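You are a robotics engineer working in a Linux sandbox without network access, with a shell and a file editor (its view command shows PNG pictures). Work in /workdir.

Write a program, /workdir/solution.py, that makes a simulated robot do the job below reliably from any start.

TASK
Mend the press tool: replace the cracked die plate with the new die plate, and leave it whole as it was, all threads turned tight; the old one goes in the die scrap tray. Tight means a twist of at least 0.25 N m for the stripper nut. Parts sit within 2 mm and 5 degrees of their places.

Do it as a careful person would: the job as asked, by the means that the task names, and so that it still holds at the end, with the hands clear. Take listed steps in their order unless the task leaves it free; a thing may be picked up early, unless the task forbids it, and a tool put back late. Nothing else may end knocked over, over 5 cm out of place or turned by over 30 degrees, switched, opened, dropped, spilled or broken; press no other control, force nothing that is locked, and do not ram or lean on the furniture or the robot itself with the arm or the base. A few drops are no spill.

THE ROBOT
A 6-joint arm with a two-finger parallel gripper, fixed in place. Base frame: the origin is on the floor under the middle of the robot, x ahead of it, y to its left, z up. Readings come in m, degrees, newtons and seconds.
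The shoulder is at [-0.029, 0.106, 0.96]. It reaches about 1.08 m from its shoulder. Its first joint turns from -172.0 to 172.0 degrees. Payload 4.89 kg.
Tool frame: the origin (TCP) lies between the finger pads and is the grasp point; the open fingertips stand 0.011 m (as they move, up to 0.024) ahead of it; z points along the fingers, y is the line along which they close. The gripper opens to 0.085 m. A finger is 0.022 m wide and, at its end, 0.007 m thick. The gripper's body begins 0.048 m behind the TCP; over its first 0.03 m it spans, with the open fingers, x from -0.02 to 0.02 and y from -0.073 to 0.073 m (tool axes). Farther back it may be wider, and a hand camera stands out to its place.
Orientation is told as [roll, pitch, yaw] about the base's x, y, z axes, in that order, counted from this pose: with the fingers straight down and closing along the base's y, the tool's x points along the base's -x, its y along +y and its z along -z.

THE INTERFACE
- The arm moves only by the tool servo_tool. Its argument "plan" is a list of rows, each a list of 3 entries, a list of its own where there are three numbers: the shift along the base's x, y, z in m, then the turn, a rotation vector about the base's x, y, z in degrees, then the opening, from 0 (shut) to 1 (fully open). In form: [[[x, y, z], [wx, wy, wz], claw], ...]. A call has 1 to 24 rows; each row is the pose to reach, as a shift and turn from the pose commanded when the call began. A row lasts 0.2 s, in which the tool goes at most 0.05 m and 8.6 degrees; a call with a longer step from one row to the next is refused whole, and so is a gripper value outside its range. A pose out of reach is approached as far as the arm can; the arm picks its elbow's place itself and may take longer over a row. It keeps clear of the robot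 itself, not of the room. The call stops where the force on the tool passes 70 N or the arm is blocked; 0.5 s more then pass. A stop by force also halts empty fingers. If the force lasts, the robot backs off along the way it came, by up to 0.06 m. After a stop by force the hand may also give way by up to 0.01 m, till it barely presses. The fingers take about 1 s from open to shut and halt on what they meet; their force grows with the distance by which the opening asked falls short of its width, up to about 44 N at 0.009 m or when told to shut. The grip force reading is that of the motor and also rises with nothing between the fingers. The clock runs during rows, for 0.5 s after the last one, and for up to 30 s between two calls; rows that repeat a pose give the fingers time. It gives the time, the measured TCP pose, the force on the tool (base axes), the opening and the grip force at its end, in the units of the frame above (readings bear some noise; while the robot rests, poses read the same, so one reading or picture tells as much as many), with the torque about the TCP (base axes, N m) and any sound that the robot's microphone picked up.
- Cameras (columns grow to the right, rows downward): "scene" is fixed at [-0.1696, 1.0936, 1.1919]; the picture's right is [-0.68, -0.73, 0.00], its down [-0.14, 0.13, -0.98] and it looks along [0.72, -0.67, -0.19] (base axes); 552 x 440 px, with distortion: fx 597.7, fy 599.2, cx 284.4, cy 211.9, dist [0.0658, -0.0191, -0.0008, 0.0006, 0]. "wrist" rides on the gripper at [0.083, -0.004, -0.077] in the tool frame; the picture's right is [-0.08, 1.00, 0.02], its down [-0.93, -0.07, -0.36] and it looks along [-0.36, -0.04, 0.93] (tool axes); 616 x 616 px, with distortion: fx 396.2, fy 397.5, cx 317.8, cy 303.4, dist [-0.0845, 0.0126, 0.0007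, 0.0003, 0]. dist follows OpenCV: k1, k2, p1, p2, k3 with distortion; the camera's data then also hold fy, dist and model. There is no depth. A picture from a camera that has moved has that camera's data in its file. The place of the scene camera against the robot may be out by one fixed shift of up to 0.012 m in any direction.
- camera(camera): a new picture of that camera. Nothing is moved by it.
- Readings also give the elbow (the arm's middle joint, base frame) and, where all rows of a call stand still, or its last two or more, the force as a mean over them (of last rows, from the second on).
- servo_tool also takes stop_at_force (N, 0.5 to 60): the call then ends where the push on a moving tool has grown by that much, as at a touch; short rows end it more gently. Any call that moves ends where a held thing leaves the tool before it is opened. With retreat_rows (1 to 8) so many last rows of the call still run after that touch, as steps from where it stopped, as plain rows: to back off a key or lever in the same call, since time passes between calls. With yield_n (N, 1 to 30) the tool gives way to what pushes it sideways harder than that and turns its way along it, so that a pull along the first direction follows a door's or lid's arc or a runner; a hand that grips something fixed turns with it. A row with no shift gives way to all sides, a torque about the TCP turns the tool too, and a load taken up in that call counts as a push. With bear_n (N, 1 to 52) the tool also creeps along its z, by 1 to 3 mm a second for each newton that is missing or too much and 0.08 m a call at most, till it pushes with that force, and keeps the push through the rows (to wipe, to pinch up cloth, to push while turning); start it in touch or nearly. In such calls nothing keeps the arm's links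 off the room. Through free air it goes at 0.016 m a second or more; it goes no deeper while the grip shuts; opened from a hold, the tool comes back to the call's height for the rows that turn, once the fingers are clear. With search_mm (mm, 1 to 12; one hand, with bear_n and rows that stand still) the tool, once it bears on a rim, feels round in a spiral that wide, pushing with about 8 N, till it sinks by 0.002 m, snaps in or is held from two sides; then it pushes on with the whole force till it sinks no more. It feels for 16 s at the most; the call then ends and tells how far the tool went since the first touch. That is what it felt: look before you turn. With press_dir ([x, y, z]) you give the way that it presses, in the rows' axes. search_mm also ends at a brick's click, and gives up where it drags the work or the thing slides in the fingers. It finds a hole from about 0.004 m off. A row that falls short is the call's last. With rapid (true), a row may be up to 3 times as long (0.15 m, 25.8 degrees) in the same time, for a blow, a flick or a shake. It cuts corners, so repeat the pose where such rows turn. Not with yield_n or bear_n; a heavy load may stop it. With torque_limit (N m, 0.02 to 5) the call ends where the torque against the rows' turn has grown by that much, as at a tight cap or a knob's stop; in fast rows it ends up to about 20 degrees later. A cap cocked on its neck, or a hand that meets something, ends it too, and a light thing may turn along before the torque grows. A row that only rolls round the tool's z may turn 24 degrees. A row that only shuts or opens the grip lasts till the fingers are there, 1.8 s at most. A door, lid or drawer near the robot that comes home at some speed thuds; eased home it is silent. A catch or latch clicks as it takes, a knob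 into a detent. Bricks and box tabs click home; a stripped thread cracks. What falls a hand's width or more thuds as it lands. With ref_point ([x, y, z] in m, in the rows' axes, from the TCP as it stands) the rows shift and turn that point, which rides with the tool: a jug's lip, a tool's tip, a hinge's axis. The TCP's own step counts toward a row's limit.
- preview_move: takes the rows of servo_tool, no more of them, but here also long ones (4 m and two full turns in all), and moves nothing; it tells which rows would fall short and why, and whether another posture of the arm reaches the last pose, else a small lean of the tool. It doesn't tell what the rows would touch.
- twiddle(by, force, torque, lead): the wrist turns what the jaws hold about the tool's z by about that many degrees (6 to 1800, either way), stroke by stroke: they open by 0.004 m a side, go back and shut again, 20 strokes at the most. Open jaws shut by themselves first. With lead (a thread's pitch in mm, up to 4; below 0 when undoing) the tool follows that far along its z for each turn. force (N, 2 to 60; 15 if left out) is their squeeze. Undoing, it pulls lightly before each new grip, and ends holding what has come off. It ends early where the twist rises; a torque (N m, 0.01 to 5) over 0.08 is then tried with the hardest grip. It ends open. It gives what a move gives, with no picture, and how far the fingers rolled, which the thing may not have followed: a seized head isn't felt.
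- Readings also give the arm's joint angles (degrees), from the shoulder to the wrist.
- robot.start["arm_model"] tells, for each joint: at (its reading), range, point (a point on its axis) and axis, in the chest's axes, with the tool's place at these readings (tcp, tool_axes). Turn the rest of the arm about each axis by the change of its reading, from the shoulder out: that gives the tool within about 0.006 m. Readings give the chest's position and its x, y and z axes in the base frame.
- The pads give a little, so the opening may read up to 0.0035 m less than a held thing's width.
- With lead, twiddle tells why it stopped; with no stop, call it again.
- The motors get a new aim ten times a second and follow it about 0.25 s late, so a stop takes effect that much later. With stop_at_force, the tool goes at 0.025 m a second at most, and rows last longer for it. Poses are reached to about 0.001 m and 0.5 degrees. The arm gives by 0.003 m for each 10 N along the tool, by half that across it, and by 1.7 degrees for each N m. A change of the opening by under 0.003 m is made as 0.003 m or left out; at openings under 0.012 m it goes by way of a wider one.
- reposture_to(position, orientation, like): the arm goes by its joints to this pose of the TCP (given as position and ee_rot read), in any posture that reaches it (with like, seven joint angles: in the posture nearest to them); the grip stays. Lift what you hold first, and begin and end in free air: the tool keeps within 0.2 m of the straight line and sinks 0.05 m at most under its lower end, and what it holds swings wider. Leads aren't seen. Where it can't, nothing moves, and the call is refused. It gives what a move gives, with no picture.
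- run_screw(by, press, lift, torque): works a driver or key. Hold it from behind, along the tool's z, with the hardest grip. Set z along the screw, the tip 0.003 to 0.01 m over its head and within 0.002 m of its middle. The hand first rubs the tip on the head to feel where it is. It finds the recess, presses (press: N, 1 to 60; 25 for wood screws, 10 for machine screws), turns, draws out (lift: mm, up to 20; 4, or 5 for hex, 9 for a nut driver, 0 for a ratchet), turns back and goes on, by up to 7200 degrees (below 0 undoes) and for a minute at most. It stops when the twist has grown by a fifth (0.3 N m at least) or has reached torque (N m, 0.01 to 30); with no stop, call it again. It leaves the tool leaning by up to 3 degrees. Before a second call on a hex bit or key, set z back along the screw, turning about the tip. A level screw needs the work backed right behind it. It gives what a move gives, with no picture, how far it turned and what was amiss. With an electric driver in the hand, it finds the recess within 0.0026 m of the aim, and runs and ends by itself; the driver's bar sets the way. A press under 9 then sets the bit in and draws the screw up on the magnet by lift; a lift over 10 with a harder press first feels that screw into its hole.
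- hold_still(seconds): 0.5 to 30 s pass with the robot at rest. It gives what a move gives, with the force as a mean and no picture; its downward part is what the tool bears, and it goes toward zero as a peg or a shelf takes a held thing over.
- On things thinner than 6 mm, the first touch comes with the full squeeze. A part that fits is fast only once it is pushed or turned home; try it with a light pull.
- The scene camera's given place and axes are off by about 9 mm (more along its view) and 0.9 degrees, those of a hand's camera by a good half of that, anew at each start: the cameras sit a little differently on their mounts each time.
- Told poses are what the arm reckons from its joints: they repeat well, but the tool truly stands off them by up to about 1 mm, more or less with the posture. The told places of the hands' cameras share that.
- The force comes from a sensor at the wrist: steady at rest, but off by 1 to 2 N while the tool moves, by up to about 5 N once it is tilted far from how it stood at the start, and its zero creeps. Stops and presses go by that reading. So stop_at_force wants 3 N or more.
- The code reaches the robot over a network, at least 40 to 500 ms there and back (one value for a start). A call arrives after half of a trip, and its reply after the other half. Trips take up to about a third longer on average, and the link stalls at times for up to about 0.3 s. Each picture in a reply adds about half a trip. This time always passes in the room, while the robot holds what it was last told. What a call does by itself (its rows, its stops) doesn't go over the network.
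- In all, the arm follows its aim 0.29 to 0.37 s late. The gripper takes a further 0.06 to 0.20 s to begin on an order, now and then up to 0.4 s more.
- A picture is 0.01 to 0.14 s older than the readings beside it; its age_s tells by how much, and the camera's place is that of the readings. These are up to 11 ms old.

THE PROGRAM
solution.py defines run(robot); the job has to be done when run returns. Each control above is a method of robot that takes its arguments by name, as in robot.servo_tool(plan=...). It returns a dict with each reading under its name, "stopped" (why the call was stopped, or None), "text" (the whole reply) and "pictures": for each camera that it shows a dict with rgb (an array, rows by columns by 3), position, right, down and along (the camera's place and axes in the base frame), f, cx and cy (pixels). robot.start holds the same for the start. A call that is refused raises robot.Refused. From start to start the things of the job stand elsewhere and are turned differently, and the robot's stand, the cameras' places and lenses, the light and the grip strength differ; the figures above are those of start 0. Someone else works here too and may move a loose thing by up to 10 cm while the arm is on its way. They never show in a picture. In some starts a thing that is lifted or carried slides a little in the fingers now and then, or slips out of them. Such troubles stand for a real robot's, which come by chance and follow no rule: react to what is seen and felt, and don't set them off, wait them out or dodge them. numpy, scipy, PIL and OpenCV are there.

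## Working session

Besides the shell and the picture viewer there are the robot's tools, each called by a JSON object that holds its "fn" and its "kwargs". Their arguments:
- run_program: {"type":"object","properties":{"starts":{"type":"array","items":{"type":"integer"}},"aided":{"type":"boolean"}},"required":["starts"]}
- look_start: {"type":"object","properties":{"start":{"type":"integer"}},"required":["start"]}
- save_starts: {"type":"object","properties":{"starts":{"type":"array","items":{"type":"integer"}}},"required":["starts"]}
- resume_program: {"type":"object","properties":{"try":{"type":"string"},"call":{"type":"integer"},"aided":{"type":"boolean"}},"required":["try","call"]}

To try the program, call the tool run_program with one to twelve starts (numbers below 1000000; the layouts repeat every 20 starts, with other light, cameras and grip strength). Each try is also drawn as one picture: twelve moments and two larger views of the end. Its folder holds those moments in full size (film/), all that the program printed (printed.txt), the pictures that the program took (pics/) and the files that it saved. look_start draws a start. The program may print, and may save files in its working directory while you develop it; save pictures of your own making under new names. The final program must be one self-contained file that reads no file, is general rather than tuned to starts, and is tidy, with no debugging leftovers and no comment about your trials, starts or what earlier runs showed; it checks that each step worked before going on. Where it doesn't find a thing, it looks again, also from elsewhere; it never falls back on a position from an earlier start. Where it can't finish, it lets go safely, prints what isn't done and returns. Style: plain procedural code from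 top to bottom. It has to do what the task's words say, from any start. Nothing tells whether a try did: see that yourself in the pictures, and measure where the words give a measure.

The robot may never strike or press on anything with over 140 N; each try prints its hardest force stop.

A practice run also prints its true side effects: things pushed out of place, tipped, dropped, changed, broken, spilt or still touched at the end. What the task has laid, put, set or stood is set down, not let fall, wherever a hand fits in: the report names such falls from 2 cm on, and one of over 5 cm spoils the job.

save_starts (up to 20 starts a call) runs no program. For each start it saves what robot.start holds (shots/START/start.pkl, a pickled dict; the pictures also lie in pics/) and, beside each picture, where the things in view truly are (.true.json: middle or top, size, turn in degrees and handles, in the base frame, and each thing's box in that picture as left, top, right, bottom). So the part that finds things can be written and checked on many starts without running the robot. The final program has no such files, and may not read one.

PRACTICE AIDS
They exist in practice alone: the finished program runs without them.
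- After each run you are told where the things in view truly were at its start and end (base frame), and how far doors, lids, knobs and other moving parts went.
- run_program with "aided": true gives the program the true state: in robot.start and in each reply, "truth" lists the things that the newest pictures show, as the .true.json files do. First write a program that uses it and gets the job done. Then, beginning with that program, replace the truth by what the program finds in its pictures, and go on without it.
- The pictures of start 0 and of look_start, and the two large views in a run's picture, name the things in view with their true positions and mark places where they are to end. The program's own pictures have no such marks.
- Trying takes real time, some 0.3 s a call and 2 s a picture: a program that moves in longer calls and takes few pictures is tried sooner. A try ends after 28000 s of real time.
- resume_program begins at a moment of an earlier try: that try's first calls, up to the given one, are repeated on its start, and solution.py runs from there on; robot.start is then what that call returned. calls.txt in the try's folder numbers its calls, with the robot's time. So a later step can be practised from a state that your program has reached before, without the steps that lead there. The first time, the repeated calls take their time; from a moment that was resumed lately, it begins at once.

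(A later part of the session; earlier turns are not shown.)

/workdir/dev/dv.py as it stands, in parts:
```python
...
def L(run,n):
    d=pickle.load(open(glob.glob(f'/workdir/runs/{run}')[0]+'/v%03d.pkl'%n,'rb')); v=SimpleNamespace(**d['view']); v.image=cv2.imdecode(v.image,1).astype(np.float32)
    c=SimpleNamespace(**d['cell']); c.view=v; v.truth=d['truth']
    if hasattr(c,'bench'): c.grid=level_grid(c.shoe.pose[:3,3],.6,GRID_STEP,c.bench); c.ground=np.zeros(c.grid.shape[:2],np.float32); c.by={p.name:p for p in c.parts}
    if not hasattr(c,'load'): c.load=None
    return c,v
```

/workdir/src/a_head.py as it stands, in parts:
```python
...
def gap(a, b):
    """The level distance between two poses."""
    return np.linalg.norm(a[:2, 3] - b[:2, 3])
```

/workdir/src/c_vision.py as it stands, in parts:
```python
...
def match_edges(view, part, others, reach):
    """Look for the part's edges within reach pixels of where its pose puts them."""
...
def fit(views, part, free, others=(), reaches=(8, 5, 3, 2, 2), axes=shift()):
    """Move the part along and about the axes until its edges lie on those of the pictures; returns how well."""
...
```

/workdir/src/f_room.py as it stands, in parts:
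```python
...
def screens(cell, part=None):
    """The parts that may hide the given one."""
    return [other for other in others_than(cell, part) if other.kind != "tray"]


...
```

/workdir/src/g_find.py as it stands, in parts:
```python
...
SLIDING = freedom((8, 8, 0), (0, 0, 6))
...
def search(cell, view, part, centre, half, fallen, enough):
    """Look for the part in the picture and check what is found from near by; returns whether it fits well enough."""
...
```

```bash
cd /workdir && cat src/f_*.py src/g_*.py src/h_*.py
```

```text
# ---------------------------------------------------------------- room to move

def others_than(cell, part):
    return [other for other in cell.parts if other is not part and not other.lost]


def screens(cell, part=None):
    """The parts that may hide the given one."""
    return [other for other in others_than(cell, part) if other.kind != "tray"]


def cells_of(cell, points):
    indices = np.round((points[..., :2] - cell.grid[0, 0, :2]) / GRID_STEP)
    return np.clip(indices, 0, len(cell.grid) - 1).astype(np.int32)


def part_heights(cell, without=None):
    """A map of how high the known parts stand over the bench."""
    top = np.zeros(cell.grid.shape[:2], np.float32)
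    for part in others_than(cell, without):
        for solid in part.solids:
            points = apply(frame_of(part), corners(solid))
            hull = cv2.convexHull(cells_of(cell, points)[:, ::-1].copy())
            height, layer = float(points[:, 2].max() - cell.bench), np.zeros_like(top)
            cv2.fillConvexPoly(layer, hull, TRAY_FLOOR if part.kind == "tray" else height)
            top = np.maximum(top, cv2.polylines(layer, [hull], True, height))
    return top


def distance_to(mask):
    return ndimage.distance_transform_edt(~mask) * GRID_STEP


def bare_bench(cell, view):
    """Where the picture shows bare bench: plain, joined to and coloured like what lies round the parts."""
    colours, strength, _, valid = top_view(view, cell.grid)
    shade = np.log(cv2.GaussianBlur(colours, (0, 0), 1) + 4)
    chroma = shade - shade.mean(axis=2, keepdims=True)
    away = distance_to(part_heights(cell) > 0)
    plain = valid & (strength < 9) & (away > 0)
    beside = plain & (away > 0.01) & (away < 0.06)
    if beside.sum() < 200:
        return np.zeros_like(plain)
    plain &= np.linalg.norm(chroma - np.median(chroma[beside], axis=0), axis=2) < 0.1
    plain &= np.abs(shade - np.median(shade[beside], axis=0)).mean(axis=2) < 0.55
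    labels, count = ndimage.label(ndimage.binary_opening(plain, iterations=2))
    joined = np.bincount(labels[beside], minlength=count + 1) > 100
    return joined[labels] & (labels > 0)


def without_stains(bare):
    """What is too small or too thin to be a thing counts as bare."""
    labels, _ = ndimage.label(ndimage.binary_opening(~bare, iterations=4))
    return (labels == 0) | (np.bincount(labels.ravel()) * GRID_STEP ** 2 < 0.036 ** 2)[labels]


def map_ground(cell, views):
    """Heights to keep above wherever no bare bench was seen; they rise behind the press, where the leaflet leans."""
    cell.grid = level_grid(cell.shoe.pose[:3, 3], 0.6, GRID_STEP, cell.bench)
    bare = np.any([bare_bench(cell, view) for view in views], axis=0)
    away = distance_to(without_stains(bare | (distance_to(part_heights(cell) > 0) < 0.016)))
    behind = apply(inverse(cell.shoe.pose), cell.grid)[..., 1] > 0.08
    cell.ground = np.where(away > 0, np.where(behind, np.clip(2.5 * away, 0.05, 0.28), 0.05), 0).astype(np.float32)


def heights(cell, without=None, margin=0.0):
    width = 2 * round(margin / GRID_STEP) + 1
    return cv2.dilate(np.maximum(cell.ground, part_heights(cell, without)),
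                      cv2.getStructuringElement(cv2.MORPH_ELLIPSE, (width, width)))


@lru_cache(maxsize=None)
def hand_points(opening, x, y, z):
    """Points on the fingers, the camera at x, y, z, the gripper's body and the wrist, in the hand frame."""
    x, y, z = x / MM, y / MM, z / MM
    solids = finger_solids(opening) + (rod(36, z - 6, z + 30, x, y), rod(16, z - 6, z, x, y),
                                       rod(80, 80, 130), rod(124, 180, 300))
    return np.vstack([corners(solid) for solid in solids])


def headroom(cell, top, points):
    """How far the points could sink before one of them meets something."""
    return (points[:, 2] - cell.bench - top[tuple(cells_of(cell, points).T)]).min()


def hand_room(cell, top, hand, width):
    """The hand's headroom with the jaws both shut on that width and open round it."""
    return min(headroom(cell, top, apply(hand, hand_points(width + play, *cell.mount[:3, 3])))
               for play in (0, JAW_PLAY))


def low_way(cell, top, stops, step):
    """Poses along the stops, each as low as the hand and its load can pass there."""
    points, load, poses = hand_points(cell.reading["opening"], *cell.mount[:3, 3]), cell.load, stops[:1]
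    if load:
        points = np.vstack([points] + [outline(load, load.hold @ np.diag([1, k, 1, 1])) for k in (1, 0.5, 0)])
    for stop in stops[1:]:
        poses += line(poses[-1], stop, step, 380 * step)
    return [shift(z=-headroom(cell, top, apply(pose, points))) @ pose for pose in poses]


def risk(cell, way):
    """How bad a way is for a load: long, high, off the bare bench or out of reach."""
    return sum(gap(a, b) * ((b[2, 3] - cell.bench) ** 2 + cell.ground[tuple(cells_of(cell, b[:3, 3]))]
                            + (strain(b) > 1)) for a, b in zip(way, way[1:]))


def travel(cell, goal):
    """Go over everything on the way to the goal, or to straight above it if it is too low for that.

    A load is carried no higher than it has to be, and rather round things than over them.
    """
    here, top = hand_of(cell), np.maximum(heights(cell, cell.load, 0.01), 0.008) + 0.012
    stops = [here, goal]
    if cell.load:
        detours = [[here, shift(*0.11 * turn(z=yaw_of(end) + angle)[:3, 0]) @ end, goal]
                   for end in stops for angle in range(0, 360, 30)]
        stops = min([stops] + detours, key=lambda option: risk(cell, low_way(cell, top, option, 0.015)))
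    poses = low_way(cell, top, stops, 0.006)
    lowest = np.array([pose[2, 3] for pose in poses])
    if not cell.load:
        lowest = np.maximum(lowest, np.linspace(here[2, 3], goal[2, 3], len(poses)))
    poses = [at_height(pose, z) for pose, z in zip(poses, ndimage.maximum_filter1d(lowest, 9))]
    move(cell, poses[:1] + poses[:-1:3] + poses[-1:] * 2 + [at_height(goal, lowest[-1])], 0.022)


def free_spot(cell, room, without=None):
    """A spot of bench near the press, but not in the way out of it, with so much room or else the most."""
    top = heights(cell, without)
    space = np.minimum(distance_to(top > 0), distance_to(top > 0.06) - 0.04)
    radius = np.linalg.norm(cell.grid[..., :2] - ARM_AXIS, axis=2)
    local = apply(inverse(cell.shoe.pose), cell.grid)
    space[(radius < 0.42) | (radius > 0.9 - room) | (local[..., 1] > 0.05)] = 0
    in_the_way = ramp(np.hypot(local[..., 0], local[..., 1] + 0.08), room + 0.04, room)
    best = (30 * np.minimum(space, room) - np.linalg.norm(local, axis=2) - 0.08 * in_the_way).argmax()
    if space.ravel()[best] < 0.04:
        raise Stuck("there is no free spot on the bench")
    return cell.grid.reshape(-1, 3)[best]


# ---------------------------------------------------------------- finding the parts

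GOOD_FIT = 0.65
LOOK_HEIGHT = {"nut": 0.11, "plate": 0.17, "shoe": 0.19, "tray": 0.2, "bolster": 0.22}
SURVEY_HEIGHT = 0.34
SLIDING = freedom((8, 8, 0), (0, 0, 6))
TUMBLING = freedom((8, 8, 12), (12, 12, 6))
LEVELS = (0, 0.022, 0.05)    # of the bench, the shoe and the stack, on which a fallen part may lie


def look_at(cell, pose, height):
    """A picture from over the pose, with the hand along its x axis."""
    hand = at_height(levelled(pose), cell.bench + height)
    hand = within_reach(min(hand, hand @ turn(z=180), key=lambda option: abs(posture(option)[1])))
    if distance(hand_of(cell), hand) > 0.004 or np.linalg.norm(turn_between(hand_of(cell), hand)) > 3:
        travel(cell, hand)
    return look(cell)


def facing(point):
    """The upright pose at the point whose x axis leads away from the robot."""
    return placed(turn(z=bearing(point)), point)


def overlook(cell, point, height=SURVEY_HEIGHT):
    """A picture from the robot's side with the point about in its middle."""
    return look_at(cell, facing(point) @ shift(x=-0.22 * height), height)


def seat_of(cell, part):
    return cell.shoe.pose @ part.seat


def on_posts(cell, part):
    """Whether the part sits, at any height, on the studs or pillars that it belongs on."""
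    if part.seat is None or part.pose is None:
        return False
    return gap(part.pose, seat_of(cell, part)) < 3 * MM and tilt_of(part.pose) < 10


def set_pose(cell, part, pose):
    """What sits on the shoe goes along with it."""
    for rider in [other for other in cell.parts if part is cell.shoe and on_posts(cell, other)]:
        rider.pose = pose @ inverse(part.pose) @ rider.pose
    part.pose, part.lost = pose, False


def follow(cell, view, part):
    """Check that the part is about where it should be, and correct its pose."""
    trial, others = copy(part), screens(cell, part)
    if part.lost or fit([view], trial, SLIDING, others, (8, 6, 4, 3, 4, 3, 2, 2)) < GOOD_FIT:
        return False
    set_pose(cell, part, trial.pose)
    return True


def laid_down(cell, view, part, top):
    """The pose of rest that looks most like the part's own from the camera."""
    ups = [part.pose[:3, :3] @ tipped(*rest)[2, :3] for rest in RESTS[part.kind]]
    pose = turn(*-lean_onto(max(ups, key=lambda up: up[2]))) @ part.pose
    middle, ray = middle_of(part), middle_of(part) - eye_of(view)
    under = 0 if part.kind in ("shoe", "tray") else top[tuple(cells_of(cell, middle))]
    goal = middle + ray * (middle_of(part, resting(part, pose, cell.bench + under))[2] - middle[2]) / ray[2]
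    return shift(*goal - middle_of(part, pose)) @ pose


def overlaps(part, others):
    """Whether a good share of the part would lie inside the others."""
    points = middle_of(part) + 0.8 * (apply(frame_of(part), corners(part.solids[0])) - middle_of(part))
    inside = np.zeros(len(points), bool)
    for other in others:
        local = apply(inverse(frame_of(other)), points)
        for solid in other.solids:
            inside |= (side_distance(solid, local) < -MM) & (local[:, 2] > solid[5]) & (local[:, 2] < solid[6] - MM)
    return inside.mean() > 0.2


def settle(cell, views, part, others, top, fallen):
    """Fit the part as resting on what is under it, or as leaning where that is clearly better; returns how well."""
    reaches = (8, 5, 3, 2, 2) if part.kind == "nut" else (14, 9, 6, 4, 3, 2, 2)
    leaning, quality = copy(part), 0
    if fallen:
        quality = fit(views, leaning, TUMBLING, others, reaches) - 0.06
        if part.kind == "nut":    # it is the same any way round its axis, so its y axis can be laid level
            leaning.pose = leaning.pose @ turn(z=np.degrees(np.arctan2(leaning.pose[2, 1], leaning.pose[2, 0])))
        points = outline(leaning)
        around = tuple(cells_of(cell, np.vstack([points + k * (points - middle_of(leaning)) for k in (-0.5, 0.15)])).T)
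        support = max(top[around].max(), cell.ground[around].max(), MM * (part.kind == "bolster"))
        quality *= support > 0 and -0.01 < points[:, 2].min() - cell.bench < support + 0.01
        part.pose = laid_down(cell, views[-1], leaning, top)
    stretch = 0.04 * (part.kind == "tray" and part.lost)
    resting_quality = fit(views, part, SLIDING + freedom(stretch=stretch), others, reaches)
    if quality > resting_quality:
        part.pose = leaning.pose
    return max(quality, resting_quality) * (not overlaps(part, others))


def sightings(cell, view, part, centre, half, fallen):
    """Copies of the part wherever, within half metres of the centre, the picture seems to show it; best first."""
    others, top, found = screens(cell, part), part_heights(cell, part), []
    attitudes = [(0, 0), (0, 180)][:1 + (part.kind == "plate")]
    if fallen:
        attitudes = [rest for rest in RESTS[part.kind] if min(rest) >= 0] + LEANS[part.kind]
    for attitude in attitudes:
        span = 360 if np.any(np.mod(attitude, 180)) else 1 if part.kind == "nut" else 180
        pose = resting(part, tipped(*attitude), cell.bench)
        poses = [shift(*centre[:2], level) @ turn(z=yaw) @ pose for level in LEVELS[:1 + 2 * fallen]
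                 for yaw in range(0, span, 20 if part.kind == "nut" else 8)]
        for pose in likely_poses(view, part, poses, half)[:12 if attitude in RESTS[part.kind] else 4]:
            trial = copy(part)
            trial.pose = pose
            quality = settle(cell, [view], trial, others, top, fallen)
            if quality > GOOD_FIT:
                found.append((quality, trial))
    return [trial for _, trial in sorted(found, key=lambda entry: -entry[0])]


def search(cell, view, part, centre, half, fallen, enough):
    """Look for the part in the picture and check what is found from near by; returns whether it fits well enough."""
    others, top, checked = screens(cell, part), part_heights(cell, part), []
    for sighting in sightings(cell, view, part, centre, half, fallen):
        middle = middle_of(sighting)
        if len(checked) == 2 or any(np.linalg.norm(middle - earlier) < 0.03 for earlier in checked):
            continue
        checked.append(middle)
        near = look_at(cell, shift(*-0.04 * facing(middle)[:3, 0]) @ placed(sighting.pose, middle),
                       LOOK_HEIGHT[part.kind])
        trials = [sighting] + sightings(cell, near, part, middle, 0.04, fallen)[:10]
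        qualities = [settle(cell, [view, near], trial, others, top, fallen) for trial in trials]
        best = trials[np.argmax(qualities)]
        trace("near", near.n, part.name, np.array(qualities), agreement([near], best, others), middle_of(best) * 1000, tilt_of(best.pose))
        if min(max(qualities), agreement([near], best, others)) > enough:
            if part.pose is not None and best.pose[:3, 0] @ part.pose[:3, 0] < 0:
                best.pose = best.pose @ turn(z=180)
            set_pose(cell, part, best.pose)
            part.size = best.size
            return True
    return False


def demanded(part, number):
    """How well a find has to fit at the so-manieth look. Small parts are easily mistaken, so they start higher."""
    return GOOD_FIT + max(0.18 - 0.025 * number, 0) * bool(LEANS[part.kind])


def locate(cell, part):
    """Find the part as it lies now, looking ever farther from where it last was, and then near it again."""
    if on_posts(cell, part):
        locate(cell, cell.shoe)
    else:
        look_at(cell, part.pose, LOOK_HEIGHT[part.kind] + 0.05 * part.lost)
    if follow(cell, look(cell), part):
        return
    last = facing(part.pose[:3, 3])
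    near = [(0, 0, 0.26), (0, 0.12, 0.2), (0, -0.12, 0.2), (0.1, 0, 0.2), (-0.12, 0, 0.2)]
    far = [(x, y, 0.3) for x, y in ((-0.05, 0.28), (-0.05, -0.28), (-0.25, 0), (-0.15, -0.5), (-0.15, 0.5))]
    for number, (x, y, height) in enumerate([(0, 0, None)] + near + far + near):
        centre = apply(last, np.array([x, y, 0]))
        view = overlook(cell, centre, height + 0.05 * (part.kind == "bolster")) if height else look(cell)
        if search(cell, view, part, centre, 0.8 * (height or 0.2), bool(LEANS[part.kind]), demanded(part, number)):
            return
    raise Stuck(f"the {part.name} is not to be found")


# ---------------------------------------------------------------- getting to know the bench

# The press tool from the shoe up: name, kind, colour, shape, and its seat's x and z in mm.
STACK = (("cracked die plate", "plate", "metal", DIE, 0, 22),
         ("guide plate", "plate", "metal", GUIDE, 0, 36),
         ("stripper plate", "plate", "blue", STRIPPER, 0, 44),
         ("left nut", "nut", "black", NUT, -31, 54),
         ("right nut", "nut", "black", NUT, 31, 54),
         ("punch bolster", "bolster", "red", BOLSTER, 0, 76))
PRESS = sum((moved(solids, x * MM, z * MM) for *_, solids, x, z in reversed(STACK)), ()) + SHOE


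def press_in(view, centre, half, scales):
    """The whole press tool, if the picture shows it within half metres of the centre."""
    trials = []
    for scale in scales:
        press = new_part("press tool", "shoe", "red", PRESS, size=scale)
        poses = [shift(*centre) @ turn(z=yaw) for yaw in range(0, 180, 4)]
        for pose in likely_poses(view, press, poses, half)[:6]:
            trial = new_part("press tool", "shoe", "red", PRESS, pose, scale)
            free = freedom((20, 20, 15), (0, 0, 6), scale=0.03 * (len(scales) > 1))
            trials.append((fit([view], trial, free, reaches=(12, 8, 8, 5, 3, 2, 2)), trial))
    quality, press = max(trials, key=lambda entry: entry[0], default=(0, None))
    trace("press", quality)
    return press if quality > 0.55 else None


def calibrate(cell, press):
    """See the press from all round, which gives its pose and size and the camera's true place on the hand.

    Returns the pictures if they agree with one another.
    """
    views, slopes, places = [look(cell)], [], []
    for back, height, yaw in ((0.04, 0.26, 0), (0, 0.19, 90), (0, 0.18, 0), (0, 0.18, -90)):
        hand = within_reach(press.pose @ shift(0, -back, height) @ turn(z=90))
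        heading = posture(hand)[1]
        move(cell, [hand @ turn(z=np.clip(yaw, -160 - heading, 160 - heading))])
        views.append(look(cell))
        seen = press_in(views[-1], press.pose[:3, 3], 0.06, press.size[:1])
        if seen:
            slopes.append(np.c_[np.eye(2), -views[-1].hand[:2, :2]])
            places.append(seen.pose[:2, 3])
    if len(places) < 3:
        return None
    x, y, *offset = np.linalg.lstsq(np.vstack(slopes), np.concatenate(places), rcond=None)[0]
    press.pose = placed(press.pose, [x, y, press.pose[2, 3]])
    for view in views:
        view.mount = shift(*offset) @ cell.mount
    free = freedom((10, 10, 15), (0, 0, 3), scale=0.04, camera=(6, 6, 8, 1, 1, 1))
    fit(views, press, free, reaches=(12, 8, 6, 4, 3, 4, 3, 2, 2))
    if min(agreement([view], press) for view in views) < GOOD_FIT:
        return None
    cell.mount = views[0].mount
    return views


def find_press(cell):
    """Spot the press with the scene camera and measure it with the hand's; returns it and the pictures."""
    picture = cell.robot.start["pictures"]["scene"]
    for x, y in ((0, 0), (-0.06, 0), (0, -0.1), (0, 0.1), (-0.05, -0.25), (-0.05, 0.25)):
        spot = facing(spot_press(make_view(picture, np.eye(4), camera_pose(picture)))) @ shift(x, y)
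        move(cell, [within_reach(spot @ shift(-0.09, 0, SURVEY_HEIGHT))])
        press = press_in(look(cell), spot[:3, 3], 0.3, (0.94, 1.0, 1.06))
        if press:
            if press.pose[:2, 1] @ spot[:2, 0] < 0:
                press.pose = press.pose @ turn(z=180)    # its y axis is to point away from the robot
            views = calibrate(cell, press)
            if views:
                return press, views
        picture = cell.robot.camera(camera="scene")["pictures"]["scene"]
    raise Stuck("the press tool is not to be found")


def touch_bench(cell, press, views):
    """Feel the bench's height, which the pictures give only against the camera's."""
    spot = free_spot(cell, 0.06)
    hand = facing(spot) @ shift(z=tip_length(0))
    set_jaws(cell, 0)
    travel(cell, shift(z=0.035) @ hand)
    if not feel(cell, shift(z=-0.025) @ hand, 4, 0.003):
        raise Stuck("the bench is not where the pictures show it")
    move(cell, [shift(z=0.004) @ hand_of(cell)])
    feel(cell, shift(z=-0.008) @ hand_of(cell), 3.5, 0.001)
    error = hand_of(cell)[2, 3] - hand[2, 3]
    trace("touch", error * 1000)
    cell.bench += error
    cell.mount, press.pose = shift(z=error) @ cell.mount, shift(z=error) @ press.pose
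    for view in views:
        view.mount = cell.mount
    withdraw(cell)


def survey(cell, parts, views):
    """Look over the bench, to the right of the press first, until the parts are found."""
    places = ((0.26, -0.04), (0.05, -0.12), (0.4, -0.1), (-0.25, -0.06), (0.25, -0.22), (0.3, 0.08), (-0.4, -0.1))
    for number, (x, y) in enumerate(2 * places):
        if any(part.lost for part in parts):
            centre = apply(cell.shoe.pose, np.array([x, y, 0]))
            view = overlook(cell, centre)
            views.append(view)
            map_ground(cell, views)
            for part in parts:
                if part.lost and search(cell, view, part, centre, 0.36, False, demanded(part, number)):
                    views.append(look(cell))
    for part in parts:
        if part.lost:
            raise Stuck(f"the {part.name} is not to be found")
    map_ground(cell, views)


def get_to_know(cell):
    """Find everything; returns the parts of the stack, the new die plate and the tray."""
    press, views = find_press(cell)
    cell.shoe, cell.parts, cell.bench = press, [press], press.pose[2, 3]
    map_ground(cell, views)
    touch_bench(cell, press, views)

    scale = press.size[0]
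    cell.shoe = new_part("die shoe", "shoe", "green", SHOE, press.pose, scale)
    stack = []
    for name, kind, colour, solids, x, z in STACK:
        seat = shift(x * MM * scale, 0, z * MM * scale)
        stack.append(new_part(name, kind, colour, solids, press.pose @ seat, scale, seat))
    new_die = new_part("new die plate", "plate", "metal", DIE, None, scale, stack[0].seat)
    cell.tray = new_part("scrap tray", "tray", "red", TRAY)
    cell.parts = [cell.shoe, cell.tray, new_die] + stack
    survey(cell, [cell.tray, new_die], views)
    return stack, new_die
```

```bash
cd /workdir && cat src/i_*.py src/j_*.py; cat dev/wrap.py dev/build.py dev/ed.py
```

```text
# ---------------------------------------------------------------- handling

def handles(part):
    """Where the part can be held.

    Each gives its height on the part, its width, how far the tips reach past it, and the spins, pitches and
    slides (mm) of the hand that it allows.
    """
    scale, (_, _, _, half_width, _, bottom, top, _) = part.size[0], part.solids[0]
    middle, width, thickness = scale * np.array([(bottom + top) / 2, 2 * half_width + BEVEL * MM, top - bottom])
    pitches = [pitch for pitch in range(-180, 180, 15) if pitch]
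    if part.kind == "nut":
        yield middle, width, 6.5 * MM, range(0, 360, 30), (0,), (0,)
        yield middle, width, 4 * MM, range(0, 360, 30), pitches, (0,)
        return
    if part.kind == "plate":
        yield middle, width, middle - 1.3 * MM, (0, 180), [0] + pitches, (0, -15, 15, -30, 30)
    else:
        yield middle, width, 14 * MM, (0, 180), (0, -15, 15, -30, 30), (0, -20, 20)
        yield 35 * MM * scale, 22 * MM * scale, 7 * MM, (90, 270), range(-90, 91, 15), (0,)


def square_grips(part):
    """Exact ways to hold the part: how poor the hold is, the part's pose in the hand, and its width there."""
    for height, width, depth, spins, pitches, slides in handles(part):
        for spin, pitch, slide, lift in product(spins, pitches, slides, (0, 1.5, 3, 5)):
            axes = turn(z=spin) @ turn(y=pitch)
            back = axes[:3, 2]
            if part.kind == "plate" and abs(back[0]) > 0.6 and slide * back[0] < 5:
                continue    # its end would reach into the palm
            corner = 11 * MM * abs(axes[2, 0])
            tips = shift(slide * MM, 0, height + np.sign(round(back[2], 3)) * (corner - depth))
            hand = shift(*-8 * MM * back[:2]) @ tips @ axes @ shift(z=tip_length(width) + lift * MM)
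            poorness = abs(slide) / 15 + lift / 2 + bool(spin % 180) * (0.4 if part.kind == "nut" else 3)
            yield poorness, inverse(hand), width


def rough_grips(part):
    """Ways to seize a plate or bar across its edges, however it leans, just to put it down somewhere better."""
    solid, along = part.solids[0], part.pose[:3, 0]
    section = np.array([(0, side * solid[3], z) for side in (-1, 1) for z in solid[5:7]])
    for slide, spin, roll, lift in product((0, -20, 20, -35, 35), (0, 180), (0, -15, 15, -30, 30), (1.5, 4)):
        points = apply(frame_of(part), section + [slide * MM, 0, 0])
        axes = turn(z=np.degrees(np.arctan2(along[1], along[0])) + spin) @ turn(x=roll)
        local = (points - points.mean(axis=0)) @ axes[:3, :3]
        width, height = np.ptp(local[:, 1:], axis=0)
        pinched = local[[local[:, 1].argmin(), local[:, 1].argmax()]]
        by_faces = abs(axes[:3, 1] @ part.pose[:3, 2]) > 0.985
        if by_faces or np.ptp(pinched[:, 2]) < 0.65 * width:
            depth = 0.02 - height / 2 if by_faces else height / 2
            hand = placed(axes, points.mean(axis=0)) @ shift(z=tip_length(width) - depth + lift * MM)
            if part.kind == "plate" or not by_faces or abs(slide) > 25:
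                yield abs(slide) / 15 + lift / 2 + 4 * np.ptp(pinched[:, 2]) / width * (not by_faces), \
                    inverse(hand) @ part.pose, width


def best_grip(cell, part, goals):
    """The soundest grip that has room and from which the part is easiest to put at one of the goals, if any."""
    top, options = heights(cell, part), []
    for poorness, hold, width in square_grips(part):
        hand = part.pose @ inverse(hold)
        if strain(hand) < 1:
            later = min(tilt_of(end) / 10 + min(strain(end), 2) for end in np.array(goals) @ inverse(hold))
            options.append((poorness + strain(hand) + tilt_of(hand) / 40 + later, hand, hold, width, False))
    if part.kind != "nut" and abs(part.pose[2, 1]) > 0.1:
        options += [(50 + poorness + strain(part.pose @ inverse(hold)), part.pose @ inverse(hold), hold, width, True)
                    for poorness, hold, width in rough_grips(part)]
    for _, hand, hold, width, rough in sorted(options, key=lambda option: option[0]):
        if strain(hand) < 1 and hand_room(cell, top, hand, width) > 0.5 * MM:
            return SimpleNamespace(hand=hand, hold=hold, width=width, rough=rough)
    return None


def best_goal(cell, goals, lean=62):
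    """The goal that is easiest with the load held as it is, if the hand has room at any."""
    top, here, options = heights(cell, cell.load), hand_of(cell), []
    for goal in goals:
        hand = goal @ inverse(cell.load.hold)
        if strain(hand) < 1 and tilt_of(hand) < lean and hand_room(cell, top, hand, cell.reading["opening"]) > -2 * MM:
            options.append((strain(hand) + np.linalg.norm(turn_between(here, hand)) / 120, goal))
    return min(options, key=lambda option: option[0], default=(0, None))[1]


def way_out(hand):
    """The direction nearest to up along which open fingers pass what is between them."""
    up = np.array([0, 0, 1]) - hand[2, 1] * hand[:3, 1]
    return up / np.linalg.norm(up)


def withdraw(cell):
    """Take the empty hand up out of the way and open it."""
    hand = shift(*0.03 * way_out(hand_of(cell))) @ hand_of(cell)
    high = at_height(hand, max(hand[2, 3], cell.bench + 0.16))
    move(cell, [hand, within_reach(high), within_reach(placed(turn(z=yaw_of(high)), high[:3, 3]))], 0.02)
    set_jaws(cell, FULL_OPENING)


def release(cell):
    cell.load = None
    set_jaws(cell, cell.reading["opening"] + JAW_PLAY)


def drag(cell, part):
    """Draw a part that the fingers cannot get round into the open, with the shut fingertips on top of it."""
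    top, points = heights(cell, part), outline(part)
    spot = middle_of(part) + [0, 0, part.size[2] * np.ptp(part.solids[0][5:7]) / 2]
    hands = [facing(spot) @ turn(y=-lean) @ turn(z=yaw) @ shift(z=tip_length(0))
             for lean in (0, 20, 40) for yaw in range(0, 360, 180 if lean else 30)]
    hands = [hand for hand in hands if strain(hand) < 1 and hand_room(cell, top, hand, 0) > -3 * MM]
    if not hands:
        raise Stuck(f"the fingers cannot get at the {part.name}")
    hand, crowding = min(hands, key=lambda hand: strain(hand) + tilt_of(hand)), heights(cell, part, 0.03)

    def trouble(step):
        met = [(top[tuple(cells_of(cell, points + k * step).T)] > points[:, 2] - cell.bench + 0.003).mean()
               for k in (0.2, 0.5, 1)]
        return sum(met) + 5 * crowding[tuple(cells_of(cell, points + step).T)].mean() + (strain(shift(*step) @ hand) > 1)

    step = min((0.06 * (facing(spot) @ turn(z=angle))[:3, 0] for angle in range(180, 540, 15)), key=trouble)
    set_jaws(cell, 0)
    travel(cell, shift(z=0.03) @ hand)
    if not feel(cell, shift(z=-0.008) @ hand, 5, 0.004):
        raise Mishap("it is not under the fingers")
    servo(cell, line(hand_of(cell), shift(*step) @ hand_of(cell), 0.003), bear_n=14, press_dir=[0, 0, -1])
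    part.pose, part.lost = shift(*step) @ part.pose, True


def turn_nut(cell, nut, angle, torque):
    """Twiddle the nut; returns why that stopped. The open jaws are then centred on the nut again."""
    cell.load = None
    stopped = note(cell, cell.robot.twiddle(by=angle, force=45, torque=torque,
                                            lead=THREAD_PITCH if angle > 0 else -THREAD_PITCH))
    if "still held" in stopped:
        cell.load, cell.claw = nut, 0.0
        return stopped
    cell.claw = cell.reading["opening"] / FULL_OPENING
    if cell.reading["opening"] < 0.015:
        raise Mishap("it is not between the fingers")
    view = look(cell)
    nut.pose = at_height(nut.pose, (view.hand @ nut.hold)[2, 3])
    follow(cell, view, cell.shoe)
    quality = fit([view], nut, freedom((0, 0, 5)), reaches=(12, 8, 5, 3, 2))
    trace("nut on stud", quality, (nut.pose - seat_of(cell, nut))[:3, 3] * 1000, (view.hand @ nut.hold - nut.pose)[:3, 3] * 1000)
    if quality < 0.4:
        raise Mishap("it is not seen on its stud")
    align(cell, placed(levelled(hand_of(cell)), nut.pose[:3, 3] - [0, 0, nut.hold[2, 3]]))
    return stopped


def unscrew(cell, nut):
    """Only the short strokes that loosen the nut are hard: the shoe stands loose and would turn along."""
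    stiff = True
    for _ in range(9):
        if stiff:
            turn_nut(cell, nut, -24, 1.5)
        if not cell.load:
            stiff = turn_nut(cell, nut, -630, 0.3)
        if cell.load:
            return
    raise Mishap("it does not come off its stud")


def start_thread(cell):
    """Keep hold of the nut that bears on its stud until a light pull shows that the thread has caught it."""
    for options in ({"torque_limit": 0.15}, {"search_mm": 3}, {"torque_limit": 0.15}, None):
        hand = hand_of(cell)
        if feel(cell, shift(z=0.006) @ hand, 7, 0.0015):
            return
        if options is None:
            raise Mishap("its thread does not catch")
        feel(cell, shift(z=-0.01) @ hand, 6, 0.0025)
        angles = (0, 0, 0) if "search_mm" in options else range(-15, -91, -15)
        servo(cell, [hand_of(cell) @ turn(z=angle) for angle in angles], bear_n=8, **options)


def tighten(cell, nut):
    for _ in range(8):
        if "torque asked" in turn_nut(cell, nut, 810, TIGHT_TWIST):
            if nut.pose[2, 3] - seat_of(cell, nut)[2, 3] > 2 * MM:
                raise Mishap("it binds before it is down")
            nut.pose = seat_of(cell, nut)
            return
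    raise Mishap("it does not come tight")


def lift_free(cell):
    """Draw the load straight up, off its studs or pillars if it is on them."""
    part = cell.load
    part.pose = hand_of(cell) @ part.hold
    post_top = cell.bench + part.size[2] * (PILLAR_TOP if part.kind == "bolster" else STUD_TOP) * MM
    rise = max(post_top - part.pose[2, 3], 0) * on_posts(cell, part) + 0.005
    if feel(cell, shift(z=rise) @ hand_of(cell), 20):
        raise Mishap("it sticks")


def pick(cell, part, grip):
    """Take the part from where it was just seen and lift it free."""
    set_jaws(cell, grip.width + JAW_PLAY)
    above = shift(*0.03 * way_out(grip.hand)) @ grip.hand
    travel(cell, above)
    if move(cell, [above, grip.hand], 0.005, stop_at_force=6) and distance(hand_of(cell), grip.hand) > 2.5 * MM:
        raise Mishap("the fingers met something on the way")
    part.hold = grip.hold
    align(cell, grip.hand)
    if part.kind == "nut" and on_posts(cell, part):
        unscrew(cell, part)
    else:
        set_jaws(cell, 0)
    if abs(cell.reading["opening"] + MM - grip.width) > (0.3 * grip.width if grip.rough else 3 * MM):
        raise Mishap("the fingers did not shut on it")
    if part.kind == "nut" and tilt_of(part.hold) < 1:
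        part.hold = shift(*part.hold[:3, 3])    # a nut is the same any way round
    cell.load = part
    view = look(cell)
    if fit([view], part, freedom((3, 1, 0), (0, 0, 1)), axes=view.hand) > 0.5:
        trace("gripped", part.name, agreement([view], part), (inverse(view.hand) @ part.pose - part.hold)[:3, 3] * 1000)
        part.hold = inverse(view.hand) @ part.pose
    lift_free(cell)


def check_hold(cell):
    """See how the load sits between the fingers now. If it has slid, that is most likely straight down."""
    view, part, trials = look(cell), cell.load, []
    quality = fit([view], part, freedom((0, 0, 5), (0, 3 * (part.kind != "nut"), 0)), (), (14, 10, 6, 4, 3, 2), view.hand)
    trials.append((quality + 0.1, part.pose))
    pads = shift(z=-0.016)
    for drop, pitch in product((0, 0.005, 0.01), (0, -12, 12)):
        part.pose = view.hand @ pads @ turn(y=pitch) @ inverse(pads) @ shift(z=-drop) @ part.hold
        quality = fit([view], part, freedom((5, 0.4, 5), (0.5, 3, 0.5)), (), (14, 10, 6, 4, 3, 2), view.hand)
        trials.append((quality, part.pose))
    quality, pose = max(trials, key=lambda entry: entry[0])
    trace("hold", part.name, quality, quality == trials[0][0], (inverse(view.hand) @ pose - part.hold)[:3, 3] * 1000, turn_between(part.hold, inverse(view.hand) @ pose))
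    if quality > 0.55:
        part.hold = inverse(view.hand) @ pose


def carry(cell, goal, base=None):
    """Bring the load over its goal on the base and look at both; returns the goal as it is now seen."""
    travel(cell, goal @ inverse(cell.load.hold))
    check_hold(cell)
    if base is None:
        return goal
    goal = inverse(base.pose) @ goal
    if not follow(cell, look(cell), base):
        locate(cell, base)
        carry(cell, base.pose @ goal)
    return base.pose @ goal


def lower(cell, goal, force):
    """Let the load straight down onto the goal until it bears; returns how far above it that is."""
    hand = goal @ inverse(cell.load.hold)
    align(cell, at_height(hand, hand_of(cell)[2, 3]))
    if not feel(cell, shift(z=-0.01) @ hand, force, 0.0025):
        raise Mishap("nothing bears it where it was to rest")
    return hand_of(cell)[2, 3] - hand[2, 3]


def set_down(cell, goal):
    part = cell.load
    short = lower(cell, goal, 7 if part.kind == "bolster" else 5)
    if short > (0.012 if part.kind == "bolster" else 0.006):
        raise Mishap("something is in the way")
    release(cell)
    part.pose = shift(z=max(short, 0)) @ goal if part.kind == "bolster" else goal


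def fit_on_press(cell, goal):
    """Thread the load onto its studs or pillars and bring it home."""
    part = cell.load
    if tilt_of(part.hold) > (4 if part.kind == "nut" else 12):
        raise Mishap("it has tipped in the fingers")
    short = lower(cell, goal, 6 if part.kind == "nut" else 8)
    part.pose = goal
    if part.kind == "nut":
        start_thread(cell)
        tighten(cell, part)
        return
    for _ in range(3):
        if short > 2 * MM:
            height = hand_of(cell)[2, 3]
            servo(cell, [hand_of(cell)] * 3, bear_n=10, search_mm=3)
            feel(cell, at_height(hand_of(cell), height - short - 0.005), 8, 0.0025)
            short += hand_of(cell)[2, 3] - height
    if short > 2 * MM:
        raise Mishap("it does not go down onto its seat")
    release(cell)


def poses_at(cell, part, spot, attitude):
    """The part in that attitude on the bench at the spot, facing all ways."""
    poses = [turn(z=yaw_of(cell.shoe.pose) + yaw) @ attitude for yaw in range(0, 360, 30)]
    return [resting(part, shift(*spot - middle_of(part, pose)) @ pose, cell.bench) for pose in poses]


def put_aside(cell):
    """Set the load down as nearly right way up as this grip allows, to be taken anew."""
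    part = cell.load
    room = np.hypot(*part.solids[0][2:4]) + 0.02
    spot = free_spot(cell, max(room, 0.06 if tilt_of(part.hold) < 20 else 0.11), part)
    rests = [tipped(*rest) for rest in RESTS[part.kind][:4]] if part.kind != "bolster" else \
        [tipped(*rest) for rest in RESTS[part.kind][1:]]
    rolls = (-40, 40) if cell.reading["opening"] < 0.018 else (0,)
    hanging = sorted((turn(x=roll) @ part.hold for roll in rolls), key=tilt_of)
    for number, attitude in enumerate(rests + hanging):
        goal = best_goal(cell, poses_at(cell, part, spot, attitude))
        if goal is not None:
            set_down(cell, carry(cell, goal))
            part.lost = number >= len(rests)
            return
    raise Mishap("there is nowhere to put it")


def let_go(cell):
    """End up with an empty hand in free air, whatever happened."""
    with suppress(Mishap, Stuck, cell.robot.Refused):
        if cell.load:
            lift_free(cell)
            put_aside(cell)
    with suppress(Mishap, cell.robot.Refused):
        if cell.load:
            feel(cell, at_height(hand_of(cell), cell.bench + 0.015), 6)
    with suppress(Mishap, cell.robot.Refused):
        if cell.claw == 0:
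            release(cell)
        withdraw(cell)


# ---------------------------------------------------------------- the job

def all_in_place(cell, view):
    """Whether the loose parts that lie in full view are where they were last seen."""
    loose = [part for part in cell.parts if part is not cell.shoe and not on_posts(cell, part)]
    shown = [part for part in loose if in_sight(view, outline(part), screens(cell, part)).mean() > 0.7]
    return all(follow(cell, view, copy(part)) for part in shown)


def clear_spot(cell, part):
    """A free spot on the bench; a fresh picture shows that nothing has been put there."""
    for _ in range(4):
        spot = free_spot(cell, 0.055 if part.kind == "nut" else 0.075)
        view = overlook(cell, spot, 0.2)
        strength = top_view(view, level_grid(spot, 0.036, GRID_STEP, cell.bench))[1]
        if (strength > 22).sum() < 8 and all_in_place(cell, view):
            return spot
        for other in cell.parts:
            if other is not cell.shoe and not on_posts(cell, other):
                locate(cell, other)
        if (strength > 22).sum() >= 8:
            cell.ground[tuple(cells_of(cell, spot))] = MM
    raise Stuck("there is no free spot on the bench")


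def goals_at(cell, part, place):
    """What the part is to rest on at the place ("press", "tray" or "aside"), and the poses that it may take."""
    if place == "press":
        locate(cell, cell.shoe)
        seat = seat_of(cell, part)
        return cell.shoe, [seat, seat @ turn(z=180)] if part.kind == "nut" or part.solids is DIE else [seat]
    if place == "aside" and part.kind != "bolster":
        return None, poses_at(cell, part, clear_spot(cell, part), turn())
    tray = cell.tray
    locate(cell, tray)
    if place == "aside":    # the bolster, whose punch sticks out below, waits across the tray's rim
        rim = tray.size[2] * TRAY[0][6] - part.size[2] * BOLSTER[0][5]
        return tray, [tray.pose @ shift(z=rim) @ turn(z=yaw) for yaw in (90, -90)]
    return tray, [resting(part, tray.pose @ turn(z=yaw) @ turn(y=face), cell.bench + TRAY_FLOOR)
                  for yaw in (0, 180) for face in (0, 180)]


def try_to_bring(cell, part, place):
    """One go at moving the part; returns whether it is then seen at the place."""
    if part.lost:
        locate(cell, part)
    base, goals = goals_at(cell, part, place)
    locate(cell, part)
    grip, goal = best_grip(cell, part, goals), None
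    if grip is None:
        drag(cell, part)
    else:
        pick(cell, part, grip)
        goal = None if grip.rough else best_goal(cell, goals, 10 if place == "press" else 62)
        if goal is None:
            put_aside(cell)
        elif place == "press":
            fit_on_press(cell, carry(cell, goal, base))
        else:
            set_down(cell, carry(cell, goal, base))
    withdraw(cell)
    if goal is None:
        return False
    locate(cell, part)
    if place == "press":
        return distance(part.pose, seat_of(cell, part)) < 2 * MM and tilt_of(part.pose) < 3
    if base is None:
        return distance(part.pose, goal) < 0.015
    return follow(cell, look(cell), base) and gap(part.pose, base.pose) < 0.02 and abs(part.pose[2, 2]) > 0.97


def bring(cell, part, place):
    for _ in range(12):
        try:
            if try_to_bring(cell, part, place):
                return
        except (Mishap, cell.robot.Refused) as mishap:
            print(f"The {part.name}: {mishap}.")
            trace("MISHAP", part.name, mishap)
            let_go(cell)
            part.lost = True
    raise Stuck(f"the {part.name} went wrong too often")


def run(robot):
    cell = SimpleNamespace(robot=robot, reading=robot.start, claw=1.0, load=None, view=None)
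    cell.told_mount = cell.mount = inverse(hand_of(cell)) @ camera_pose(robot.start["pictures"]["wrist"])
    steps = None
    try:
        (cracked, *upper), new_die = get_to_know(cell)
        steps = [(part, "aside") for part in upper[::-1] + [cracked]]
        steps += [(part, "press") for part in [new_die] + upper] + [(cracked, "tray")]
        while steps:
            bring(cell, *steps[0])
            steps.pop(0)
        print("The press tool is mended and the cracked die plate is in the scrap tray.")
    except (Stuck, Mishap, robot.Refused) as trouble:
        if steps:
            let_go(cell)
        left = "; ".join(f"{part.name} to {place}" for part, place in steps) if steps else "the whole job"
        print(f"Stopped: {trouble}. Not done: {left}.")


# ================= practice wrapper
import pickle as _pk, time as _tm, traceback as _tb
_L = open('log.txt', 'w'); _S = {'n': 0, 't': 0, 'truth': {}, 'cell': None, 'calls': 0}
np.set_printoptions(precision=2, suppress=True, linewidth=200)
def trace(*a):
    print('[%d|%.0f]' % (_S['calls'], _S['t']), *[round(float(x), 3) if isinstance(x, (float, np.floating)) else x for x in a], file=_L, flush=True)
def _P(p): return 'None' if p is None else '%s y%.1f t%.1f' % (p[:3, 3] * 1000, yaw_of(p), tilt_of(p))
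class _Robot:
    def __init__(s, r): s.r = r; s.start = r.start; s.Refused = r.Refused
    def __getattr__(s, n):
        def f(**k):
            if n == 'servo_tool' and _S.get('fault'):
                r = _S['fault'](s, k)
                if r: return r
            r = getattr(s.r, n)(**k); _S['calls'] += 1
            if n == 'camera':
                t = r.get('truth', []); _S['truth'] = t['things'] if isinstance(t, dict) else t
            else:
                _S['t'] = r['time']
                if r['stopped'] or r.get('heard') or n != 'servo_tool' or 'bear_n' in k or np.linalg.norm(r['contact_force']) > 9:
                    trace('  *', n, {a: b for a, b in k.items() if a != 'plan'}, r['position'], r['ee_rot'], 'F', r['contact_force'], 'M', r['moment'], 'o', r['opening'], (r['stopped'] or '')[:90], r.get('heard', ''), r.get('fingers rolled', ''), r.get('the tool went since the first touch', ''))
            return r
        return f
def _wrap(name, show):
    g = globals()[name]
    def f(*a, **k):
        t0 = _tm.process_time(); r = g(*a, **k); s = show(r, *a, **k)
        if s is not None: trace(name, *s, '(%.1fs)' % (_tm.process_time() - t0))
        return r
    globals()[name] = f
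_look = look
def look(cell):
    new = cell.view is None; v = _look(cell); _S['cell'] = cell
    if new:
        _S['n'] += 1; v.n = _S['n']
        d = dict(vars(v)); d['image'] = cv2.imencode('.png', np.clip(v.image + .5, 0, 255).astype(np.uint8))[1]
        c = {k: x for k, x in vars(cell).items() if k not in ('robot', 'view', 'grid', 'ground')}
        c['reading'] = {k: x for k, x in cell.reading.items() if k != 'pictures'}
        _pk.dump(dict(view=d, cell=c, truth=_S['truth']), open('v%03d.pkl' % v.n, 'wb'))
    return v
_wrap('follow', lambda r, cell, v, p: ('v%d' % v.n, p.name, r, agreement([v], p, screens(cell, p)), _P(p.pose)))
_wrap('search', lambda r, cell, v, p, *a: ('v%d' % v.n, p.name, a[2:], r, r and agreement([v], p, screens(cell, p)), _P(p.pose)))
_wrap('calibrate', lambda r, cell, p: ([round(agreement([v], p), 2) for v in r or []], _P(p.pose), p.size[0], (cell.mount - cell.told_mount)[:3, 3] * 1000))
_wrap('best_grip', lambda r, cell, p, g: (p.name, _P(r.hand), 'hold', _P(r.hold), r.width, r.rough) if r else (p.name, 'NONE'))
_wrap('pick', lambda r, cell, p, g: (p.name, cell.reading['opening'], cell.reading['grip_force']))
_wrap('align', lambda r, cell, g: ((hand_of(cell) - g)[:3, 3] * 1000, turn_between(g, hand_of(cell))) if distance(hand_of(cell), g) > .0004 else None)
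_wrap('lower', lambda r, cell, g, f: (cell.load.name, r * 1000, 'goal', _P(g)))
_wrap('drag', lambda r, cell, p: (p.name, _P(p.pose)))
_wrap('bring', lambda r, cell, p, place: ('=========== done', p.name, place))
#FAULT
_run = run
def run(robot):
    try: _run(_Robot(robot))
    except Exception: print(_tb.format_exc()[-1200:])
    trace('end', _tm.process_time()); _L.close()
import glob,sys,re
s=''.join(open(f).read() for f in sorted(glob.glob('/workdir/src/*.py')))
if len(sys.argv)>1 and sys.argv[1]=='final':
    s=re.sub(r'(?m)^ *trace\(.*\n','',s)
else:
    w=open('/workdir/dev/wrap.py').read()
    if len(sys.argv)>1: w=w.replace('#FAULT',open(sys.argv[1]).read())
    s+=w
open('/workdir/solution.py','w').write(s); compile(s,'s','exec'); print(len(s.splitlines()),'lines')
def sub(f,a,b):
    import glob
    f=glob.glob('/workdir/src/'+f+'_*')[0] if len(f)==1 else '/workdir/'+f
    s=open(f).read(); assert s.count(a)==1,(f,s.count(a),a); open(f,'w').write(s.replace(a,b))
def fn(f,name,new):
    import glob,re
    f=glob.glob('/workdir/src/'+f+'_*')[0]; s=open(f).read(); a=s.index('def '+name+'('); m=re.search(r'\n\n\n',s[a:]); b=a+m.end() if m else len(s)
    open(f,'w').write(s[:a]+(new.strip('\n')+('\n\n\n' if m else '\n') if new else '')+s[b:])
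```

```bash
cd /workdir && cat dev/dv.py dev/t14.py; ls runs | tail -30; tail -12 runs/009_start1/log.txt
```

```text
import glob,pickle,sys
for f in sorted(glob.glob('/workdir/src/*.py')): exec(compile(open(f).read(),f,'exec'))
np.set_printoptions(precision=2,suppress=True,linewidth=200)
def V(d,mount=None):
    if isinstance(d,str): d=pickle.load(open(glob.glob(d)[0],'rb'))
    H=shift(*d['p']); H[:3,:3]=d['R']
    m=inverse(H)@camera_pose(d['pic'])
    v=make_view(d['pic'],H,m,d['o']); v.truth=d['truth']; v.tag=d['tag']; v.told=camera_pose(d['pic']); v.rgb=d['pic']['rgb']
    return v
def unify(vs):
    m=vs[0].mount
    for v in vs: v.hand=v.told@inverse(m); v.mount=m
    return m
def draw(v,parts,k=2,others=(),crop=True):
    im=cv2.resize(np.clip(v.image,0,255).astype(np.uint8),None,fx=k,fy=k,interpolation=cv2.INTER_CUBIC); al=[]
    for p in parts:
        m=match_edges(v,p,others,2)
        if not m: continue
        px=project(v,apply(frame_of(p),m.points)); al.append(px)
        for q,t,o in zip(px,m.trust,m.offset):
            cv2.circle(im,tuple(np.round(((q+.5)*k-.5)*16).astype(int)),16,(0,255,0) if t>.5 and abs(o)<1.2 else (255,0,255),-1,cv2.LINE_AA,4)
    if crop and al:
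        al=np.vstack(al); a=np.maximum((al.min(0)-15)*k,0).astype(int); b=((al.max(0)+15)*k).astype(int); im=im[a[1]:b[1],a[0]:b[0]]
    return im
def sheet(ims,cols,cell=None,name='/workdir/dev/m.png'):
    if cell: ims=[cv2.resize(i,None,fx=cell/max(i.shape[:2]),fy=cell/max(i.shape[:2]),interpolation=cv2.INTER_AREA) for i in ims]
    h=max(i.shape[0] for i in ims); w=max(i.shape[1] for i in ims); M=np.zeros((h*((len(ims)+cols-1)//cols),w*cols,3),np.uint8)
    for k,i in enumerate(ims): M[k//cols*h:k//cols*h+i.shape[0],k%cols*w:k%cols*w+i.shape[1]]=i
    cv2.imwrite(name,M[...,::-1])
import json,time,os
def T(i,name):
    for f in sorted(glob.glob(f'/workdir/shots/{i%20}/pics/*.true.json')+glob.glob(f'/workdir/shots/{i%20+20}/pics/*.true.json')):
        for t in json.load(open(f))['things']:
            if t['name']==name and 'centre' in t: return t
def trace(*a): print(*a)
def L(run,n):
    d=pickle.load(open(glob.glob(f'/workdir/runs/{run}')[0]+'/v%03d.pkl'%n,'rb')); v=SimpleNamespace(**d['view']); v.image=cv2.imdecode(v.image,1).astype(np.float32)
    c=SimpleNamespace(**d['cell']); c.view=v; v.truth=d['truth']
    if hasattr(c,'bench'): c.grid=level_grid(c.shoe.pose[:3,3],.6,GRID_STEP,c.bench); c.ground=np.zeros(c.grid.shape[:2],np.float32); c.by={p.name:p for p in c.parts}
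    if not hasattr(c,'load'): c.load=None
    return c,v
exec(open('dev/dv.py').read())
R={}; H=[]
def trace(*a): H.append(a)
for run in sorted(glob.glob('runs/009_start*')):
    for f in sorted(glob.glob(run+'/v*.pkl')):
        c,v=L(run[5:],int(f[-7:-4]))
        if not c.loaded: continue
        ps=[p for p in c.parts if p.hold is not None and abs(c.reading['opening']-2*p.solids[0][3]*p.size[0])<.002]
        if not ps: continue
        # which one is held: the one whose truth is nearest to the hand
        def key(p):
            nm={'guide plate':'strip guide plate'}.get(p.name,'stripper nut' if p.kind=='nut' else p.name)
            ts=[np.array(t['centre']) for t in v.truth if t['name']==nm]
            if p.kind=='nut': return (p.name=='left nut')==(gap(v.hand,seat_of(c,c.by['right nut']))<.01)
            return min([np.linalg.norm(t-v.hand[:3,3]) for t in ts] or [1])
        p=min(ps,key=key); c.load=p; check_hold(c); look(c)
        base=c.shoe if gap(v.hand,c.shoe.pose)<.04 else c.tray if gap(v.hand,c.tray.pose)<.03 else None
        if base:
            b=base.pose.copy(); t=copy(base); q=fit([v],t,SLIDING,screens(c,base),(8,6,4,3,4,3,2,2)); m=match_edges(v,t,screens(c,base),2)
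            R.setdefault((p.name,base.name),[]).append([q,m.share if m else 0,*(v.hand[:2,:2].T@(t.pose-b)[:2,3]*1000),wrap(yaw_of(t.pose)-yaw_of(b)),H[-1][2],match_edges(v,p,(),2).share])
for k,a in R.items(): a=np.array(a); print(k,len(a),'min',a.min(0),'mean',a.mean(0),'max',a.max(0)[2:5])
003_start0
004_start0
005_start1
005_start10
005_start11
005_start12
005_start2
005_start3
005_start4
005_start5
005_start6
005_start7
005_start8
005_start9
007_start2
008_start2
009_start1
009_start11
009_start13
009_start14
009_start15
009_start17
009_start18
009_start19
009_start3
009_start4
009_start5
009_start7
010_start7
011_start7
[339|1516] bring =========== done punch bolster press (0.3s)
[342|1524] follow v62 scrap tray True 0.761 [809.6   68.44 739.1 ] y99.8 t0.0 (0.0s)
[345|1534] follow v63 cracked die plate True 0.914 [604.74 652.34 739.1 ] y-91.8 t0.0 (0.0s)
[345|1534] best_grip cracked die plate [604.74 652.34 761.01] y88.2 t0.0 hold [ -0.    -0.   -21.91] y-180.0 t0.0 (0.1s)
[351|1546] align [-0.04 -0.34 -0.51] [-0.3   0.01 -0.24] (0.0s)
[353|1549] pick cracked die plate 0.053 68.5 (0.1s)
[357|1562] hold cracked die plate 0.895 [ 0.26  0.12 -2.05] [ 0.03 -0.12 -0.12]
[361|1569]   * servo_tool {'stop_at_force': 5} [0.8093, 0.0684, 0.7659] [-0.1, 0.0, 99.8] F [1.3, -0.1, -3.3] M [-0.05, 0.15, 0.02] o 0.053 stopped in row 12: the force on the tool changed by as much as was asked; the commanded po   
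[361|1569] lower cracked die plate -0.662 (0.0s)
[367|1583] follow v65 cracked die plate True 0.978 [809.42  68.68 742.6 ] y-80.3 t0.0 (0.0s)
[367|1583] bring =========== done cracked die plate tray (0.4s)
[367|1583] end 16.129
```

```bash
cd /workdir && cat > dev/t16.py <<'E'
exec(open('dev/dv.py').read())
import re
for run in sorted(glob.glob('runs/009_start*')):
    ls=open(run+'/log.txt').read().splitlines()
    for i,l in enumerate(ls):
        if 'done cracked die plate tray' in l or 'done punch bolster aside' in l:
            n=int(re.search(r' v(\d+) ',ls[i-1]).group(1)); c,v=L(run[5:],n)
            t=copy(c.tray); q=fit([v],t,SLIDING,screens(c,c.tray),(8,6,4,3,4,3,2,2)); m=match_edges(v,t,screens(c,c.tray),2)
            print(run[9:],l.split()[4],round(q,2),round(m.share,2),round(gap(t.pose,c.tray.pose)*1000,1))
E
python dev/t16.py; grep -h "follow.*scrap tray" runs/009*/log.txt | awk '{print $6,$7}' | sort | tr '\n' ' '
```

```text
start1 punch 0.84 0.83 1.8
start1 cracked 0.8 1.0 0.4
start11 punch 0.82 0.82 0.8
start11 cracked 0.84 1.0 0.2
start13 punch 0.87 0.84 0.5
start13 cracked 0.94 1.0 0.3
start14 punch 0.81 0.84 0.3
start14 cracked 0.92 1.0 0.3
start15 punch 0.88 0.82 0.5
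start15 cracked 0.91 1.0 0.1
start18 punch 0.86 0.84 0.4
start19 punch 0.79 0.84 0.9
start19 cracked 0.91 1.0 0.1
start3 punch 0.76 0.81 0.9
start5 punch 0.74 0.84 0.9
start5 cracked 0.76 1.0 0.4
start7 punch 0.68 0.84 1.0
True 0.662 True 0.706 True 0.71 True 0.716 True 0.733 True 0.741 True 0.744 True 0.752 True 0.758 True 0.761 True 0.8 True 0.805 True 0.805 True 0.826 True 0.841 True 0.846 True 0.849 True 0.849 True 0.849 True 0.853 True 0.853 True 0.857 True 0.86 True 0.86 True 0.86 True 0.863 True 0.864 True 0.875 True 0.875 True 0.882 True 0.886 True 0.886 
```

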